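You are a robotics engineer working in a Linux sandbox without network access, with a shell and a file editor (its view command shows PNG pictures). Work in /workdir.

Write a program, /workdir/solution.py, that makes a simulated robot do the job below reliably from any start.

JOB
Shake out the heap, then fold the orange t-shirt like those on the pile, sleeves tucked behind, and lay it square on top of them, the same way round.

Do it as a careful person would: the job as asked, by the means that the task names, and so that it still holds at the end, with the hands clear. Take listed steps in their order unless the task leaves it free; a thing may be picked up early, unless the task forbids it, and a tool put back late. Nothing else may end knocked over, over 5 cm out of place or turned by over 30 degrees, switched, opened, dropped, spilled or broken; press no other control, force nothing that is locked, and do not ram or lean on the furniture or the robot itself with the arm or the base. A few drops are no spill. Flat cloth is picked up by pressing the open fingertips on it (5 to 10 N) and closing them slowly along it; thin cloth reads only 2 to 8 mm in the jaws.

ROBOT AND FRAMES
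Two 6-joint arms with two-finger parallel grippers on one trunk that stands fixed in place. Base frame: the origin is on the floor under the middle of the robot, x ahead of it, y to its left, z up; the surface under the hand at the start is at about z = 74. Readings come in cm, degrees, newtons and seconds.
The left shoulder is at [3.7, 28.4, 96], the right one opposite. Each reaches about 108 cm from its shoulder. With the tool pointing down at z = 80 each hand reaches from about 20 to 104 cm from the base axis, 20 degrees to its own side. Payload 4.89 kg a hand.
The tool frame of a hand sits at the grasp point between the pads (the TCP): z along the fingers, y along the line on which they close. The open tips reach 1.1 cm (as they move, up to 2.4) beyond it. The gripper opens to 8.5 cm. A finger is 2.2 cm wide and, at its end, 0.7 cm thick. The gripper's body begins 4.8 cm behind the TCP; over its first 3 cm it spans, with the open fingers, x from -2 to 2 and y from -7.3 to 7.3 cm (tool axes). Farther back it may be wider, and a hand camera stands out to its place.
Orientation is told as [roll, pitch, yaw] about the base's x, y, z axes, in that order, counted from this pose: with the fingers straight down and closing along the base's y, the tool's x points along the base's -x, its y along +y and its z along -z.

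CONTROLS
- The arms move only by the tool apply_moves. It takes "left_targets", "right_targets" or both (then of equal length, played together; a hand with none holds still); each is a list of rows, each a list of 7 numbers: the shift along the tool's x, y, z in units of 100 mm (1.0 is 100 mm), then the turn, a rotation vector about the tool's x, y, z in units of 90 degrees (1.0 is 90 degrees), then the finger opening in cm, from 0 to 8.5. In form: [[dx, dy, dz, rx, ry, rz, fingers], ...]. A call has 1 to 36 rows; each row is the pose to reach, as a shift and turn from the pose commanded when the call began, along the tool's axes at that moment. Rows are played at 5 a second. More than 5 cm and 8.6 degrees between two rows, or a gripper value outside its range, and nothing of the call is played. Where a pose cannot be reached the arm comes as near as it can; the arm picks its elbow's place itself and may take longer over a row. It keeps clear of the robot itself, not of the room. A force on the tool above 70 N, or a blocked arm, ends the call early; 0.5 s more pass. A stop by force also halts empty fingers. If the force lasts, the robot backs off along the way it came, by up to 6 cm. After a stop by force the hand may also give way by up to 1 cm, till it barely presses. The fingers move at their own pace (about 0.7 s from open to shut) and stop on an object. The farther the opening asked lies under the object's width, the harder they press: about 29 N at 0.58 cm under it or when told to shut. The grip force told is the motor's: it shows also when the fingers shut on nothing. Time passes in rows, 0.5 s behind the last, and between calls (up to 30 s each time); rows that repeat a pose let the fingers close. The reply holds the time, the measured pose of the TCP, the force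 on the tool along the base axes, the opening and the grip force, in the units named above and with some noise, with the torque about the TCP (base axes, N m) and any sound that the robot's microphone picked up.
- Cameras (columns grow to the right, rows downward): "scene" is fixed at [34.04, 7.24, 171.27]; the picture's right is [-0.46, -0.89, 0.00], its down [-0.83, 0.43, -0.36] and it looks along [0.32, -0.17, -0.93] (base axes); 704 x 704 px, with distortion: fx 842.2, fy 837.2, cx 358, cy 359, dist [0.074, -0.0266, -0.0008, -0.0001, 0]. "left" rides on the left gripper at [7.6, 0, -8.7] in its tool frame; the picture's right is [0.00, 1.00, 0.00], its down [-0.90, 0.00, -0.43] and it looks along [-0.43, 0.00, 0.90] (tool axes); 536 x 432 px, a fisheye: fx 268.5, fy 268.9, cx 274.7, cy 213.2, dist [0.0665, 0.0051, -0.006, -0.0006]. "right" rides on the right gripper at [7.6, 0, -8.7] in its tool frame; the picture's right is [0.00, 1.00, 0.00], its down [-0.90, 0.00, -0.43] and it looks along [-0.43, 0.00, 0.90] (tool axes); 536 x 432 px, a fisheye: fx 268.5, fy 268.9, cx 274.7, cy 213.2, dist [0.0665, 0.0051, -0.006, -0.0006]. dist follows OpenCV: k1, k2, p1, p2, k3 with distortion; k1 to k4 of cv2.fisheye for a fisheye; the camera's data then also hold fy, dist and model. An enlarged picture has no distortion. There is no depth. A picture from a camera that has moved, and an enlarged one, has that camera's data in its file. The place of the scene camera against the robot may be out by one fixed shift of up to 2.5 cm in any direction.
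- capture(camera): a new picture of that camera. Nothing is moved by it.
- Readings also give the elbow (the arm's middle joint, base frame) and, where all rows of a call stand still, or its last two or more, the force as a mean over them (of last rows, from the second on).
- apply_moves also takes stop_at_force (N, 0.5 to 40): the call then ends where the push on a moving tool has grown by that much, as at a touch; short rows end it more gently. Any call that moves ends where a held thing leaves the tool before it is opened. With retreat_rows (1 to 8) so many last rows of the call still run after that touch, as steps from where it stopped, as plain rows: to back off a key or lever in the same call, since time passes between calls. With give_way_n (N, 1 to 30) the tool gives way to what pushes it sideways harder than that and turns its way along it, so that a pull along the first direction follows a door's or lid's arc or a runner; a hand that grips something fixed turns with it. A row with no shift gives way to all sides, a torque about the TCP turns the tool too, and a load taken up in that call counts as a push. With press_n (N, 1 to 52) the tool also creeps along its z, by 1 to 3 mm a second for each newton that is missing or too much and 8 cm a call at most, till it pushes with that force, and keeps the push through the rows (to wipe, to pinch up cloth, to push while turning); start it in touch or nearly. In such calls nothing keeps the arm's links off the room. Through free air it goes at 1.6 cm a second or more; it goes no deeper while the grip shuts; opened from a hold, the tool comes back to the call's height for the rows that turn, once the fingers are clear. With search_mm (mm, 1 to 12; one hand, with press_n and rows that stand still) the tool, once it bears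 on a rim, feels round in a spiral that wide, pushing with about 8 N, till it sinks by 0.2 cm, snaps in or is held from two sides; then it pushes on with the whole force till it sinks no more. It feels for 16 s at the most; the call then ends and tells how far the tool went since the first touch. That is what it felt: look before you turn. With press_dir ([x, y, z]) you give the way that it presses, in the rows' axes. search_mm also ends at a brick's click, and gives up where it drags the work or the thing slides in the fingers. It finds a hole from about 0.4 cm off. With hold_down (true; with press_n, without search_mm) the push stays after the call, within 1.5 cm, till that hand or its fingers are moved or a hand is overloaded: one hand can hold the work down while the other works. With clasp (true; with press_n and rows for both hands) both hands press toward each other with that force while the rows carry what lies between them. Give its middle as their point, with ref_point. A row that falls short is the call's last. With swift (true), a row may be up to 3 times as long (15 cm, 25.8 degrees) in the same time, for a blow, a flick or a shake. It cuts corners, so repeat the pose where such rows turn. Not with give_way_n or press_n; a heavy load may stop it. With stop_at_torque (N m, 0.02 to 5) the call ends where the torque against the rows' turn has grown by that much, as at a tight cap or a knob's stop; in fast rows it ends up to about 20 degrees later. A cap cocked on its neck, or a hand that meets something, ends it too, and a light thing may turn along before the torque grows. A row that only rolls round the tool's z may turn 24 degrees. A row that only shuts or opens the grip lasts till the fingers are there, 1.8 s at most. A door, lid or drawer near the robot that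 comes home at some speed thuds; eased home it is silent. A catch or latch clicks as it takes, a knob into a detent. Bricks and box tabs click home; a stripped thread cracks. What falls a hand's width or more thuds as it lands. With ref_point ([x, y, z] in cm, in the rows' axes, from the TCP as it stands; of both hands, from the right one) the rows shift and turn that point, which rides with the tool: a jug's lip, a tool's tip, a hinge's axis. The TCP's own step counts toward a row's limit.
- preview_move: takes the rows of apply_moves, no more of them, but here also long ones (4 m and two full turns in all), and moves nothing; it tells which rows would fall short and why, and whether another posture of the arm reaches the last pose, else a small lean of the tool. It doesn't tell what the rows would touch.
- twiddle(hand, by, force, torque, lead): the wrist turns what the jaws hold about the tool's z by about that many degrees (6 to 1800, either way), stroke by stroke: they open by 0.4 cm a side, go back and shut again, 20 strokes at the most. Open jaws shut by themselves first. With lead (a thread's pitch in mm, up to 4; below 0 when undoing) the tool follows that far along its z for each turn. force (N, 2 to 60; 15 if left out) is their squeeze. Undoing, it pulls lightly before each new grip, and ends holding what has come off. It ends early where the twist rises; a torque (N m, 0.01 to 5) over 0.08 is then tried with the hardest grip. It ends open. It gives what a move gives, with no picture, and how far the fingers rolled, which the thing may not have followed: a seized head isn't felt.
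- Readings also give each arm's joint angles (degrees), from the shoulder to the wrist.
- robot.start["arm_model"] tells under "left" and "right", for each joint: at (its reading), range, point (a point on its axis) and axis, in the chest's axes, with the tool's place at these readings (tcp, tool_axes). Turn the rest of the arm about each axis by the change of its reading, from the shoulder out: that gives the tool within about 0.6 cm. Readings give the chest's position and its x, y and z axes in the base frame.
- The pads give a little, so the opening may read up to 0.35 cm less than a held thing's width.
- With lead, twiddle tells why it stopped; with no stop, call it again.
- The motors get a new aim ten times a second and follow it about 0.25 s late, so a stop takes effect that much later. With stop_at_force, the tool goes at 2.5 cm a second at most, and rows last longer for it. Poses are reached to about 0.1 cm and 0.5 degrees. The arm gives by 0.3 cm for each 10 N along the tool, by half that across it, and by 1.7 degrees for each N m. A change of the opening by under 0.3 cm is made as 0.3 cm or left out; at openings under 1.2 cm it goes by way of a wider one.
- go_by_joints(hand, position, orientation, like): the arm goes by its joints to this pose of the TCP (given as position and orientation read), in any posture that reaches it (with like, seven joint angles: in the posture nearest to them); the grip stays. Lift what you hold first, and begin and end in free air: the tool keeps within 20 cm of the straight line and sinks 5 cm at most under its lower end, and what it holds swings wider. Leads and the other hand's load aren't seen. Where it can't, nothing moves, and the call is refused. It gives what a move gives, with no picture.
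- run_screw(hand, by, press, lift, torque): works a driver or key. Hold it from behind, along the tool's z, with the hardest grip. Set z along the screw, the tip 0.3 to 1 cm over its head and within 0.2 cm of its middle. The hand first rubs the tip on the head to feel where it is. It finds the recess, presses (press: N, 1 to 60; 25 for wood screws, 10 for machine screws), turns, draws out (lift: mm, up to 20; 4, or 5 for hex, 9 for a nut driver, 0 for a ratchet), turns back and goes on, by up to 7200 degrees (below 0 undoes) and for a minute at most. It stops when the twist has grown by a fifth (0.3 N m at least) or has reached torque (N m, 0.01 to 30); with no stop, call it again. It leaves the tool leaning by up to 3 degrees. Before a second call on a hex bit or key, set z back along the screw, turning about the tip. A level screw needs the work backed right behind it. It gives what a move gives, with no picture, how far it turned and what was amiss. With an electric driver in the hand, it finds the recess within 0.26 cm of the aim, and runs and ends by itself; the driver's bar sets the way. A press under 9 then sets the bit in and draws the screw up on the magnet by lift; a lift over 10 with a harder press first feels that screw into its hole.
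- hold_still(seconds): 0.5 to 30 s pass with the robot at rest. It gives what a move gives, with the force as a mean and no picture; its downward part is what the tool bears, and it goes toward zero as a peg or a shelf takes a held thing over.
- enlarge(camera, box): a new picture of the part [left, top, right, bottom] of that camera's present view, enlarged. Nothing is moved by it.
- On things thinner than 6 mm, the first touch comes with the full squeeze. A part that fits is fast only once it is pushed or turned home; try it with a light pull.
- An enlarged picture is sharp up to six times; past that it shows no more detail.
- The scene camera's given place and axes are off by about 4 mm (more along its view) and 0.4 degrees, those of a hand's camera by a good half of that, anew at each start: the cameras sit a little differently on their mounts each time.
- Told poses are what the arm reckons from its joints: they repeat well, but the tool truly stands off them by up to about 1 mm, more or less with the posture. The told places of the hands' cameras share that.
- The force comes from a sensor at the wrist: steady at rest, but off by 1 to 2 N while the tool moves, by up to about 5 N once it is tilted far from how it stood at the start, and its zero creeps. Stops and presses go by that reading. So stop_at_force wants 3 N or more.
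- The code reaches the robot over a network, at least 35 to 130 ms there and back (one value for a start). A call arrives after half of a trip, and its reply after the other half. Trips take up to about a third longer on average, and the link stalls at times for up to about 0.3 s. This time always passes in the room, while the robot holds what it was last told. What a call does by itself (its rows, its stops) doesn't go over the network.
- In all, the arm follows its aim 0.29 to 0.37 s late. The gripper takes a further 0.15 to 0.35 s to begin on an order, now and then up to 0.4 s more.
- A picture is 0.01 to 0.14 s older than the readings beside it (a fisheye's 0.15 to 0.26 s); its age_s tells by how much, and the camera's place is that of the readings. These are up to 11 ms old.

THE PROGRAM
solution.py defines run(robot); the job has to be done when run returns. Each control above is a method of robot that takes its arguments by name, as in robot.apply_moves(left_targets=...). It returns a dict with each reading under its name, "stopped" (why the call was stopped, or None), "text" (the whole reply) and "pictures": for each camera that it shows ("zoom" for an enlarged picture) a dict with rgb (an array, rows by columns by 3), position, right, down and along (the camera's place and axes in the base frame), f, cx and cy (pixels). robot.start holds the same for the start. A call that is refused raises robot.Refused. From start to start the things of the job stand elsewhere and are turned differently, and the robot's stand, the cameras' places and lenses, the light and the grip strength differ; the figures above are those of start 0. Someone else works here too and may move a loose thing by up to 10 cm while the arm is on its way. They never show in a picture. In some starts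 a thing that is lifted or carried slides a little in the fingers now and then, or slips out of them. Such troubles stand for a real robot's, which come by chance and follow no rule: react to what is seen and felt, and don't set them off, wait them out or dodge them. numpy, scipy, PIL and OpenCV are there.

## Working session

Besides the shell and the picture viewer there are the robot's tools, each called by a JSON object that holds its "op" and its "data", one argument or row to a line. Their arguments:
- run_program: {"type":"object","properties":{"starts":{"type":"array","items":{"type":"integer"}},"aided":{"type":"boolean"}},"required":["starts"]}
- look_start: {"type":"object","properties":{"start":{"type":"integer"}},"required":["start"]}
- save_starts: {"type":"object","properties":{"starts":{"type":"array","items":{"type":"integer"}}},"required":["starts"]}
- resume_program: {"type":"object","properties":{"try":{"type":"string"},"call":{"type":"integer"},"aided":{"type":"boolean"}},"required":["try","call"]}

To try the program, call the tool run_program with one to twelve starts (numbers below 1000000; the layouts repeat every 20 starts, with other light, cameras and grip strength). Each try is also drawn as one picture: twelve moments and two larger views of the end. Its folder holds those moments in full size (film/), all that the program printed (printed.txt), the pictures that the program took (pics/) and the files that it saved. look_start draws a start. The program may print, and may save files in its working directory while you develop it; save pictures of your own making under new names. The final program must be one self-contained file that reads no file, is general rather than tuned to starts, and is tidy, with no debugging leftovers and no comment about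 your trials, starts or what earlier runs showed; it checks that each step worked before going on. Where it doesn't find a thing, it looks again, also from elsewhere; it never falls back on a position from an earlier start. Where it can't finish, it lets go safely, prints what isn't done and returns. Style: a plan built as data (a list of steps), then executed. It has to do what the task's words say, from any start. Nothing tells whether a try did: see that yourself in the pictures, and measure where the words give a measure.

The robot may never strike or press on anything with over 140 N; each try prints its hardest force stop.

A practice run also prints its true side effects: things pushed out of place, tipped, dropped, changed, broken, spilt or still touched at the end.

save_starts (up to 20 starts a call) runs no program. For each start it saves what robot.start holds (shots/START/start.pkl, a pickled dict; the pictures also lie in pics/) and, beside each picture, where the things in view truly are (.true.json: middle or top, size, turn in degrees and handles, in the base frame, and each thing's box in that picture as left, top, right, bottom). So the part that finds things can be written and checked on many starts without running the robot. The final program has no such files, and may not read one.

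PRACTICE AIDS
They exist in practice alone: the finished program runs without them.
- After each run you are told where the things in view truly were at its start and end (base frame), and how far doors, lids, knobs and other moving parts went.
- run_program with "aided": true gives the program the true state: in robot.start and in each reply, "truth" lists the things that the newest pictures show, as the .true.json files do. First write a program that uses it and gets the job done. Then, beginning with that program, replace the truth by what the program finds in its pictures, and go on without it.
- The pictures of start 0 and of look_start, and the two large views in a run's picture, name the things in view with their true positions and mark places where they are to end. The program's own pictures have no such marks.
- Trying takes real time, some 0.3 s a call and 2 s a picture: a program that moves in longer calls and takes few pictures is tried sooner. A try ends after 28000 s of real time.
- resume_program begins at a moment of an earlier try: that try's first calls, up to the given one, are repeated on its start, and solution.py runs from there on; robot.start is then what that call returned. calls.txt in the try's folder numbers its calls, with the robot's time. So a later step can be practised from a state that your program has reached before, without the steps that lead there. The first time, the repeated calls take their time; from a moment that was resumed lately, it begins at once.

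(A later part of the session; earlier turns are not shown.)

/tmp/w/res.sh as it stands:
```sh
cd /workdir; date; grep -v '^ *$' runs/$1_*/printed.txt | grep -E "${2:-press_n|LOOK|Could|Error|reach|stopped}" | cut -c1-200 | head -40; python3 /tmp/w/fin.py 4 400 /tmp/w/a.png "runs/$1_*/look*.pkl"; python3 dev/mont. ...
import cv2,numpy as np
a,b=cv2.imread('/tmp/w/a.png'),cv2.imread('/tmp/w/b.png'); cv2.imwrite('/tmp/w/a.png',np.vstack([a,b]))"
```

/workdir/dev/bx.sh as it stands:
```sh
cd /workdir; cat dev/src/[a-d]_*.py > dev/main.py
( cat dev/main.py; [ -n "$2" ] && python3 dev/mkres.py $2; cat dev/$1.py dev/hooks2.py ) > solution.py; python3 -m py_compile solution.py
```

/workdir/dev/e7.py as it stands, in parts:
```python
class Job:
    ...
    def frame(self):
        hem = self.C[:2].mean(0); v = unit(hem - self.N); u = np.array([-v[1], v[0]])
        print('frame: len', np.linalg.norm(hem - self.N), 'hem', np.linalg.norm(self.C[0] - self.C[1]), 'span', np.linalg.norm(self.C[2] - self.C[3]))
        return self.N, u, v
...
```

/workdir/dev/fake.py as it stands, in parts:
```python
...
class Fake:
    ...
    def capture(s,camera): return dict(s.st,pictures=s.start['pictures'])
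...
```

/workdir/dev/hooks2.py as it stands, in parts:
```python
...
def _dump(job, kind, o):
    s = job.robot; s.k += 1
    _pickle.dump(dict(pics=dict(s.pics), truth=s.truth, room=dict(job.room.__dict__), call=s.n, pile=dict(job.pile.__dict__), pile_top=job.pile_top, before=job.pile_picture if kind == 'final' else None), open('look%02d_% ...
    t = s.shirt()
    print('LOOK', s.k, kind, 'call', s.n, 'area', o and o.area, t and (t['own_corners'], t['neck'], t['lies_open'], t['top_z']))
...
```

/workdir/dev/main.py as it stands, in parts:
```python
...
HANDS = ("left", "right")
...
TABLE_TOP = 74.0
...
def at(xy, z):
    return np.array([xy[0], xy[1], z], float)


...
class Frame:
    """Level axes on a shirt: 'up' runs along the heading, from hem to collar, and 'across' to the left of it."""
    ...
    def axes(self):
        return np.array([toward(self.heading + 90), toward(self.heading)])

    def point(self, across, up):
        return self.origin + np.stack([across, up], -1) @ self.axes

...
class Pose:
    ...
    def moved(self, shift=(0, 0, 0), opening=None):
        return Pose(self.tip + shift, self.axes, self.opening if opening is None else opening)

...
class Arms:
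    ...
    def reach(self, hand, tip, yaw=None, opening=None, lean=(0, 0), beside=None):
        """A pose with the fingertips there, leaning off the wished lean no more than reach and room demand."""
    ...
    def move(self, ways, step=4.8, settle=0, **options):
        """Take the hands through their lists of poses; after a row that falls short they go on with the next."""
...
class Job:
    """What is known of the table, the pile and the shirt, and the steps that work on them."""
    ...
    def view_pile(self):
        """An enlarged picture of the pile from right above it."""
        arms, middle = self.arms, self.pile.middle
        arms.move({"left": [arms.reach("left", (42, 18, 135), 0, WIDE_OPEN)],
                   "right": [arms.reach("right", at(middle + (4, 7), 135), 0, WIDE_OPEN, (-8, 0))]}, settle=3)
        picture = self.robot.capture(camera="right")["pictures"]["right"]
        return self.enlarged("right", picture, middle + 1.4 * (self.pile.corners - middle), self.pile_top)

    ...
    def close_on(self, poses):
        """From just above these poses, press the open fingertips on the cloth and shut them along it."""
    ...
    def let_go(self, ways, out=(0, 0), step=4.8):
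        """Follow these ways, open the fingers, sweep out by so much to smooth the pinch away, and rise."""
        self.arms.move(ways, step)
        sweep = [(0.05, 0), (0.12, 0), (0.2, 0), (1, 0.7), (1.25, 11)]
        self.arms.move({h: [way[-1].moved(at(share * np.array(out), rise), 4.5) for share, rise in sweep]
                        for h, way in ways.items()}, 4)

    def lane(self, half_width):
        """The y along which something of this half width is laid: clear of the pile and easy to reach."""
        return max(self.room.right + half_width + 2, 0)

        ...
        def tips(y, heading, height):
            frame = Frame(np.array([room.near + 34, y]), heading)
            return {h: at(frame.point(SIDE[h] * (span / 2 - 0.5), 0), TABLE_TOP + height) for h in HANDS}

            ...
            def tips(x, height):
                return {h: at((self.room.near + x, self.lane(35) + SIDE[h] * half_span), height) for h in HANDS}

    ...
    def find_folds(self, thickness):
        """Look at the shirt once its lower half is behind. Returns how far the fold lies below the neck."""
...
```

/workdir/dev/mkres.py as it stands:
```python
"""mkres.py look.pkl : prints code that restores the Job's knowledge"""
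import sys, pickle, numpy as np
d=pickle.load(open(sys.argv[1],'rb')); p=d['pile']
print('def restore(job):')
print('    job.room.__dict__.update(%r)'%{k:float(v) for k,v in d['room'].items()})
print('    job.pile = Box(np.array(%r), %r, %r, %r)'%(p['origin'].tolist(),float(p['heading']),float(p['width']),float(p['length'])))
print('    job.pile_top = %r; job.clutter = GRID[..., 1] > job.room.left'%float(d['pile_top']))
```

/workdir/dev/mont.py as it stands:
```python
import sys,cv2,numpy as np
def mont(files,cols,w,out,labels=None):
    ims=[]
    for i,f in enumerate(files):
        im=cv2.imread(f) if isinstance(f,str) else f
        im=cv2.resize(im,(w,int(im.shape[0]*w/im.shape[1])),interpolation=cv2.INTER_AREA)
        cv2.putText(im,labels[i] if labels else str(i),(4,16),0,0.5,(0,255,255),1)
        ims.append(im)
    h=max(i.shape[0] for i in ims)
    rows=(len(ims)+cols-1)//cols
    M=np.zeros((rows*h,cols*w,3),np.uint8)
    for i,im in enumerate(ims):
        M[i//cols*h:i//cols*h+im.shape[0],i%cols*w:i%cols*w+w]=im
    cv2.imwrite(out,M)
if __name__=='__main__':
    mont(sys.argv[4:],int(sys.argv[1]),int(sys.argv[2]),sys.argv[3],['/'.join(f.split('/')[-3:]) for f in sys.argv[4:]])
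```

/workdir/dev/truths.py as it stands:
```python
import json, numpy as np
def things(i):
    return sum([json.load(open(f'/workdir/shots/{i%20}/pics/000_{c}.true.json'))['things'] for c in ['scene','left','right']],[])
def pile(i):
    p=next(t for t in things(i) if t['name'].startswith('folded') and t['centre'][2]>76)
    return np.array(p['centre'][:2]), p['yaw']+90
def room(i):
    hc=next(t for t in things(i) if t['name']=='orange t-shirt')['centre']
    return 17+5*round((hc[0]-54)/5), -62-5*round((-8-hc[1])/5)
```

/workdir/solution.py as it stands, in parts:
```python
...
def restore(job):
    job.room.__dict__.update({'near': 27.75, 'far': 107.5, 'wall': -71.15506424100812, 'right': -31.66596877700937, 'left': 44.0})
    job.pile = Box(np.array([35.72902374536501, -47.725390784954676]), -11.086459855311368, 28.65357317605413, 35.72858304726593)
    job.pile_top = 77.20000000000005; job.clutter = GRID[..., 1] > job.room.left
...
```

View /tmp/w/b.png

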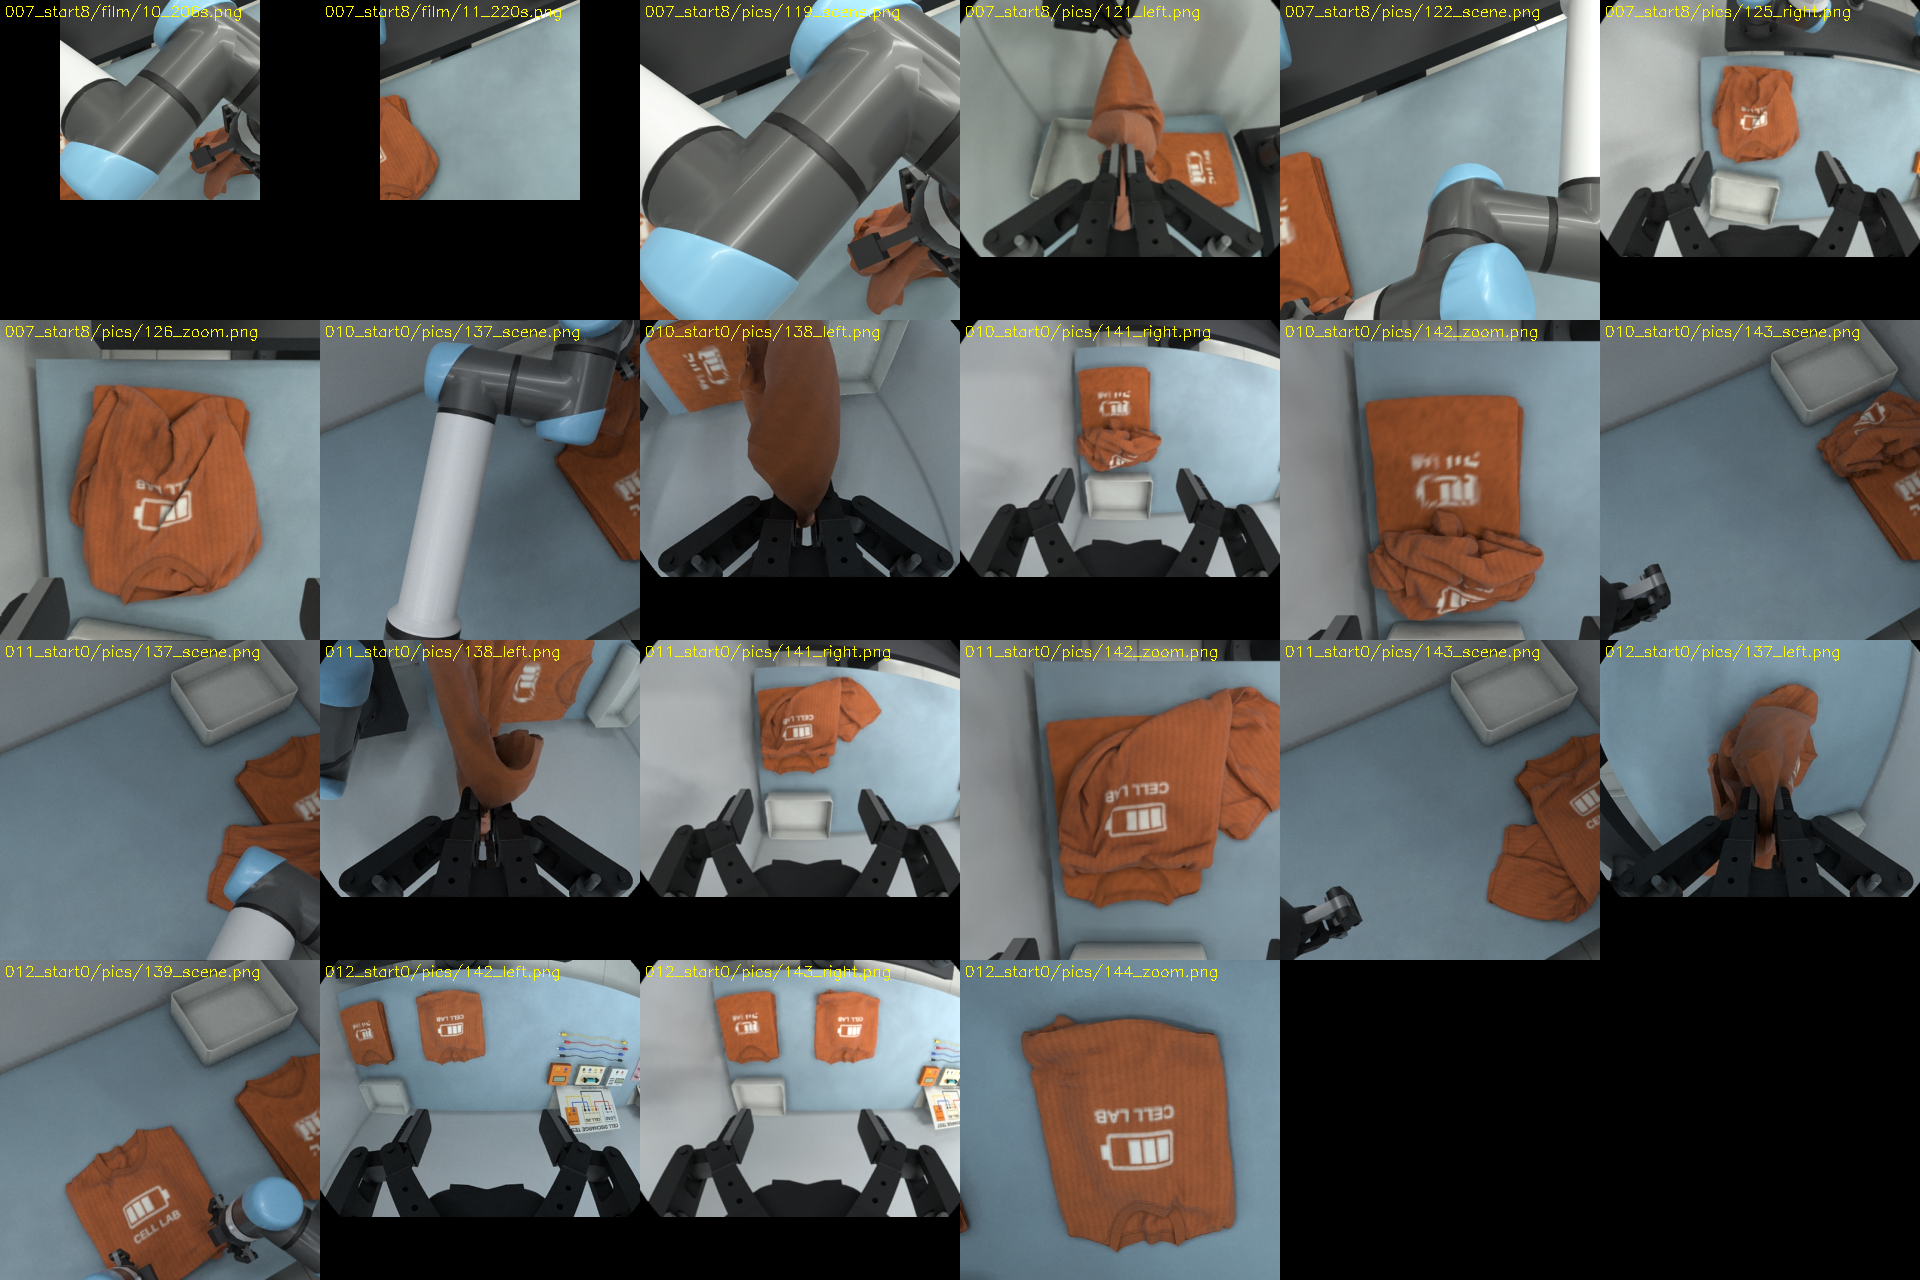

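```bash
cd /workdir; cat > dev/x3.py <<'E'
STRICT = False
def configure(robot): pass
def final(job):
    job.view_pile(); _dump(job, 'final', None)
def both(arms, tips, yaws, leans=None, openings={}):
    leans = leans or dict.fromkeys(HANDS, (0, 0))
    right = arms.reach('right', tips['right'], yaws['right'], openings.get('right'), leans['right'])
    return {'left': arms.reach('left', tips['left'], yaws['left'], openings.get('left'), leans['left'], right), 'right': right}
def ways(st): return {h: [s[h] for s in st] for h in HANDS}
def station(job, frame, holds, across, z, up=0, leans=None, slack=0, opened=False):
    mid = (holds['left'][1] + holds['right'][1]) / 2
    return both(job.arms, {h: at(frame.point(holds[h][0] + across, holds[h][1] + up + slack * np.sign(mid - holds[h][1])), z) for h in HANDS}, {h: frame.heading + holds[h][2] for h in HANDS}, leans, {h: holds[h][3] for h in HANDS} if opened else {})
def pinch2(job, frame, holds, z):
    st = [station(job, frame, holds, 0, z + dz, opened=True) for dz in (25, 7, 0)]
    job.arms.move(ways(st[:2])); job.close_on(st[-1])
def release(job, ends, sweeps, opening=4.0):
    job.arms.move({h: [e.moved(at(s * np.array(sweeps[h]), rise), opening) for s, rise in [(0, -0.2), (0.06, -0.4), (0.12, -0.4), (1, -0.4), (1, 3), (0.5, 11)]] for h, e in ends.items()}, 4)
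def tuck_right(job):
    arms, neck, depth = job.arms, job.neck, job.fold_depth
    holds = {'right': (-13.6, 3 - depth, 0, 5.5), 'left': (-13.2, -9, 0, 7)}
    pinch2(job, neck, holds, TABLE_TOP + 0.6)
    leans = {'right': (0, 20), 'left': (0, 0)}
    S = lambda a, z, up=0: station(job, neck, holds, a, TABLE_TOP + z, up, leans)
    arms.move(ways([S(7, 10, 0.3), S(22, 26, 1)]), 4, settle=2)
    job.robot.capture(camera='scene')
    job.let_go(ways([S(22, 23, 1), S(10, 12, 0.5), S(-2, 2)]), -4.5 * neck.axes[0], 3.5)
    job.fold_depth = job.find_folds(1.6)
def drag(job, target):
    arms, neck, depth, top = job.arms, job.neck, job.fold_depth, job.pile_top
    holds = {'left': (-7, 3 - depth, -90, 7), 'right': (-11.3, -6.5, 0, 5.5)}
    pinch2(job, neck, holds, TABLE_TOP + 1.1)
    S = lambda f, a, z, lean=0: station(job, f, holds, a, z, 0, dict.fromkeys(HANDS, (0, lean)), 0.3)
    st = [S(neck, -3, 78), S(target, 36, 82, -8), S(target, 27, 85, -16), S(target, 12, 84, -24), S(target, 0, top + 2.2, -24)]
    arms.move(ways(st), 3)
    release(job, st[-1], {'left': -3 * target.axes[1], 'right': -2 * target.axes[0]})
def tuck_on_pile(job, neck):
    arms, top, depth = job.arms, job.pile_top, job.fold_depth
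    holds = {'left': (13, 3 - depth, -90, 6), 'right': (13, -7, -90, 8)}
    pinch2(job, neck, holds, top + 0.6)
    S = lambda a, z, up=0: station(job, neck, holds, a, top + z, up, {'left': (0, -20), 'right': (0, 0)}, 0.6)
    arms.move(ways([S(-6, 8.7, 0.3), S(-13, 15.3, 0.6), S(-20, 22, 1)]), 4, settle=2)
    job.robot.capture(camera='scene')
    st = [S(-14.5, 15.3, 0.6), S(-7, 8.7, 0.3), S(0, 2.2)]
    arms.move(ways(st), 3.5)
    release(job, st[-1], {'left': -3 * neck.axes[1], 'right': 4 * neck.axes[1]})
def run(robot):
    job = Job(robot); restore(job); job.pile_top = job.room.pile_top = 77.9
    job.neck = Frame(np.array([70, job.lane(31)]), 0)
    job.fold_depth = job.find_folds(1.2)
    tuck_right(job)
    pile = Frame(job.pile.middle, job.pile.heading + 1.2)
    target = Frame(pile.point(0, (job.fold_depth - 1.3) / 2), pile.heading)
    drag(job, target)
    final(job)
    tuck_on_pile(job, target)
    final(job)
E
sh dev/bx.sh x3 runs/017_start38/look06_foldlowerhalf.pkl
```

```text
(no output)
```

{"op": "resume_program", "data": {
  "try": "017_start38",
  "call": 69,
  "aided": true
}}

```text
start 38: the program ran to its end; ended at 224 s after 33 calls; force stops 0; side effects: none; picture: runs/020_start38/film.png
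truly, at the start (base frame, cm): orange t-shirt middle [64.9, -21.2, 78.4], its own corners (two of the hem, then the upper outer ends) [[74.2, -20.4, 74.4], [63.8, -23.1, 74.2], [72.9, -8.7, 75.2], [71.7, -27.2, 74.1]], the middle of its top edge [53.9, -18.1, 74.5], 12% lying open; folded orange t-shirt middle [53.3, -51.6, 76.9], turned -99.0 degrees; folded orange t-shirt middle [54.8, -51.5, 74.9], turned -102.0 degrees
truly, at the end (base frame, cm): orange t-shirt middle [51.5, -50.4, 79.3], its own corners (two of the hem, then the upper outer ends) [[64.5, -46.9, 78.5], [61.9, -55.9, 78.2], [58.4, -46.1, 78.2], [62.0, -50.5, 79.0]], the middle of its top edge [68.1, -54.0, 79.1], 28% lying open
```

```bash
sh /tmp/w/res.sh 020
```

```text
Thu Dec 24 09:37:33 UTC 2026
LOOK 1  call 4 area 1719.6875 ([[59.5, 22.9, 74.1], [61.4, -17.9, 74.1], [61.8, -23.3, 76.8], [57.8, 30.7, 75.3]], [70.8, 2.8, 74.3], 0.5, 77.5)
   #7 rows 8 t 166.2 +3.6 real 36 L [61.9, -11.0, 76.9] [0, 0, 1] o0.77 F[0.0, 1.0, 13.2] R [37.6, -11.8, 76.9] [0, 0, 1] o0.77 F[0.6, 0.4, 7.5] {'press_n': 7} 
LOOK 2  call 15 area 1385.1875 ([[61.0, 18.5, 74.1], [64.5, -5.0, 74.2], [59.0, 3.6, 74.1], [58.9, 27.7, 74.9]], [70.9, -2.3, 74.3], 0.4, 77.5)
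   #18 rows 8 t 188.4 +3.0 real 34 L [38.0, -9.5, 77.2] [0, 0, -90] o0.91 F[8.7, 0.0, 9.0] R [63.9, -14.0, 77.2] [0, 1, 0] o0.79 F[-6.0, 1.0, 8.0] {'press_n': 7} 
LOOK 3 final call 23 area None ([[64.2, -34.0, 74.2], [62.0, -55.9, 78.2], [58.3, -45.9, 78.1], [64.1, -24.2, 74.8]], [68.9, -55.8, 78.1], 0.39, 81.9)
   #26 rows 8 t 210.5 +3.8 real 50 L [40.2, -35.4, 80.7] [1, 0, -100] o0.48 F[3.5, 2.2, 9.3] R [65.4, -39.9, 80.8] [0, 0, -100] o0.77 F[-4.9, 1.5, 10.1] {'press_n': 7} 
LOOK 4 final call 33 area None ([[64.5, -46.9, 78.5], [61.9, -55.9, 78.2], [58.4, -46.1, 78.2], [62.0, -50.5, 79.0]], [68.1, -54.0, 79.1], 0.28, 83.1)
```

View /tmp/w/a.png

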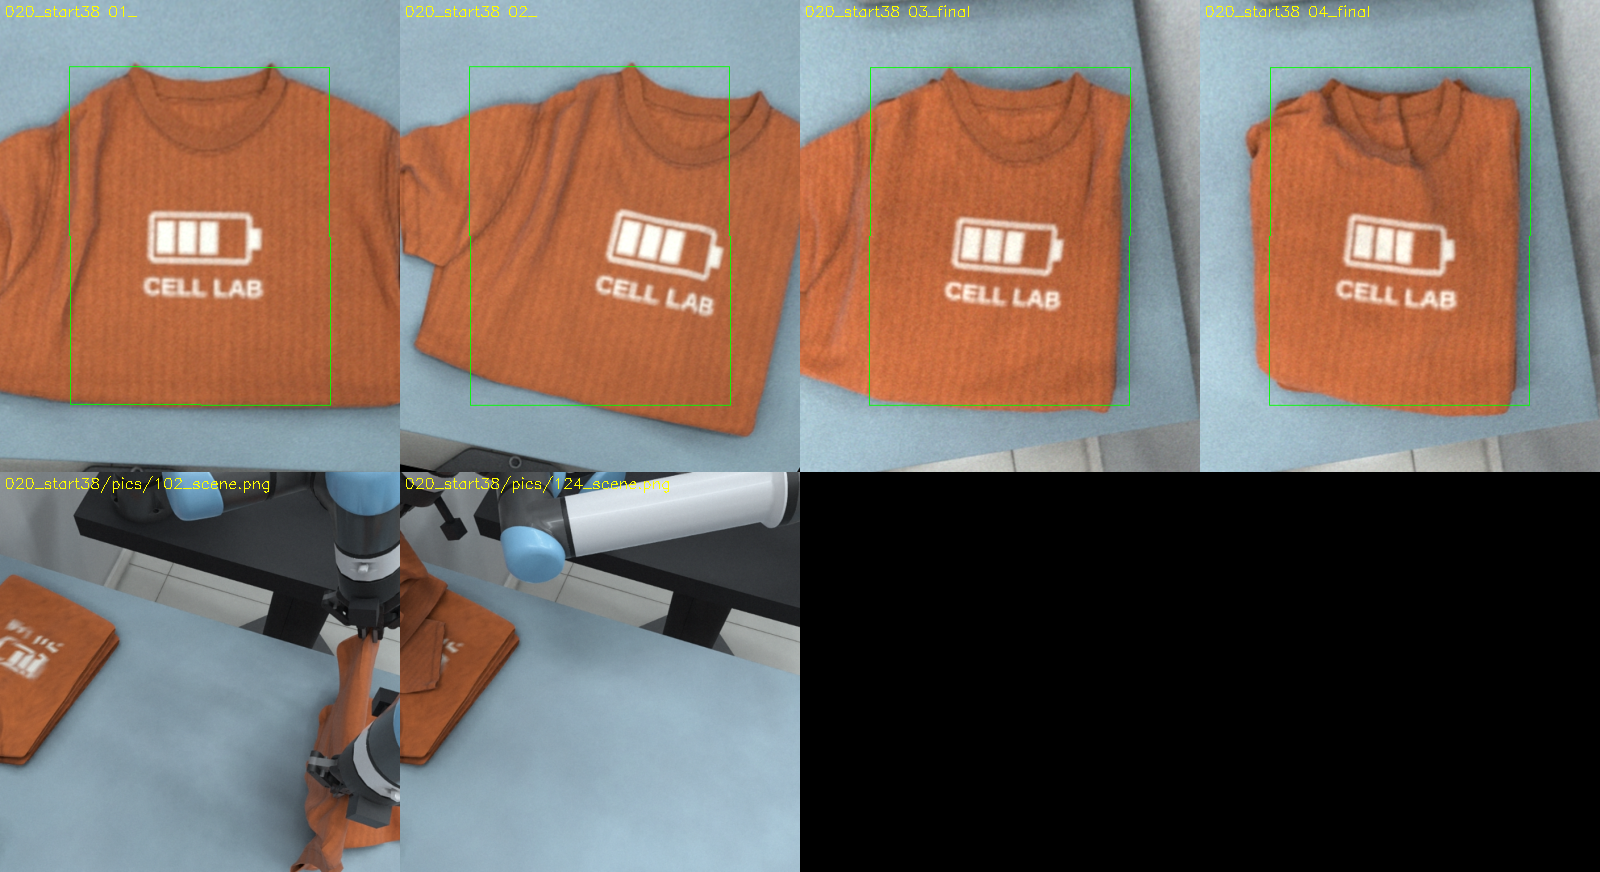

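```bash
cd /workdir; sed -n '88,96p' runs/020_start38/calls.txt | cut -c1-120; sed -n '1,/^def release/p' dev/x3.py | head -n -1 > dev/xlib.py; grep -A1 '^def release' dev/x3.py >> dev/xlib.py; cat dev/xlib.py - > dev/x4.py <<'E'
def tuck_on_pile(job, neck):
    arms, top, depth = job.arms, job.pile_top, job.fold_depth
    holds = {'left': (12, 3.5 - depth, 0, 5.5), 'right': (11.3, -8.5, 0, 6.5)}
    pinch2(job, neck, holds, top + 0.6)
    S = lambda a, z, up=0: station(job, neck, holds, a, top + z, up, {'left': (0, -20), 'right': (0, 0)}, 0)
    arms.move(ways([S(-6, 8.7, 0.3), S(-13, 15.3, 0.6), S(-20, 21, 1)]), 4, settle=2)
    job.robot.capture(camera='scene')
    job.let_go(ways([S(-20, 19, 1), S(-9, 8.7, 0.3), S(0.5, 2)]), 3 * neck.axes[0], 3.5)
def run(robot):
    job = Job(robot); restore(job); job.pile_top = job.room.pile_top = 77.9
    job.fold_depth = 35.6
    pile = Frame(job.pile.middle, job.pile.heading + 1.2)
    target = Frame(pile.point(0, (job.fold_depth - 1.3) / 2), pile.heading)
    tuck_on_pile(job, target)
    final(job)
E
sh dev/bx.sh x4 runs/017_start38/look06_foldlowerhalf.pkl
```

```text
88 193.6 s apply_moves
89 195.9 s apply_moves
90 200.9 s apply_moves
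91 201.0 s capture
92 201.1 s enlarge
93 205.4 s apply_moves
94 206.7 s apply_moves
95 210.5 s apply_moves
96 213.7 s apply_moves
```

{"op": "resume_program", "data": {
  "try": "020_start38",
  "call": 92,
  "aided": true
}}

```text
start 38: the program ran to its end; ended at 224 s after 10 calls; force stops 0; side effects: none; picture: runs/021_start38/film.png
truly, at the start (base frame, cm): orange t-shirt middle [64.9, -21.2, 78.4], its own corners (two of the hem, then the upper outer ends) [[74.2, -20.4, 74.4], [63.8, -23.1, 74.2], [72.9, -8.7, 75.2], [71.7, -27.2, 74.1]], the middle of its top edge [53.9, -18.1, 74.5], 12% lying open; folded orange t-shirt middle [53.3, -51.6, 76.9], turned -99.0 degrees; folded orange t-shirt middle [54.8, -51.5, 74.9], turned -102.0 degrees
truly, at the end (base frame, cm): orange t-shirt middle [51.6, -50.3, 79.1], its own corners (two of the hem, then the upper outer ends) [[65.2, -49.5, 79.3], [62.1, -55.7, 78.2], [58.4, -46.0, 78.0], [59.8, -55.1, 79.2]], the middle of its top edge [69.3, -52.4, 78.1], 28% lying open
```

```bash
cd /workdir; sh /tmp/w/res.sh 021; python3 /tmp/w/fin.py 3 560 /tmp/w/a.png 'runs/020_*/look0[34]*.pkl' 'runs/021_*/look*.pkl'
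```

```text
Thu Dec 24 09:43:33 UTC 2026
   #3 rows 8 t 210.7 +3.7 real 36 L [40.7, -36.8, 80.7] [0, 0, -10] o0.60 F[-0.6, 0.6, 9.1] R [63.8, -41.6, 80.8] [0, 0, -10] o0.67 F[-1.3, -1.7, 9.6] {'press_n': 7} 
LOOK 1 final call 10 area None ([[65.2, -49.5, 79.3], [62.1, -55.7, 78.2], [58.4, -46.0, 78.0], [59.8, -55.1, 79.2]], [69.3, -52.4, 78.1], 0.28, 81.9)
```

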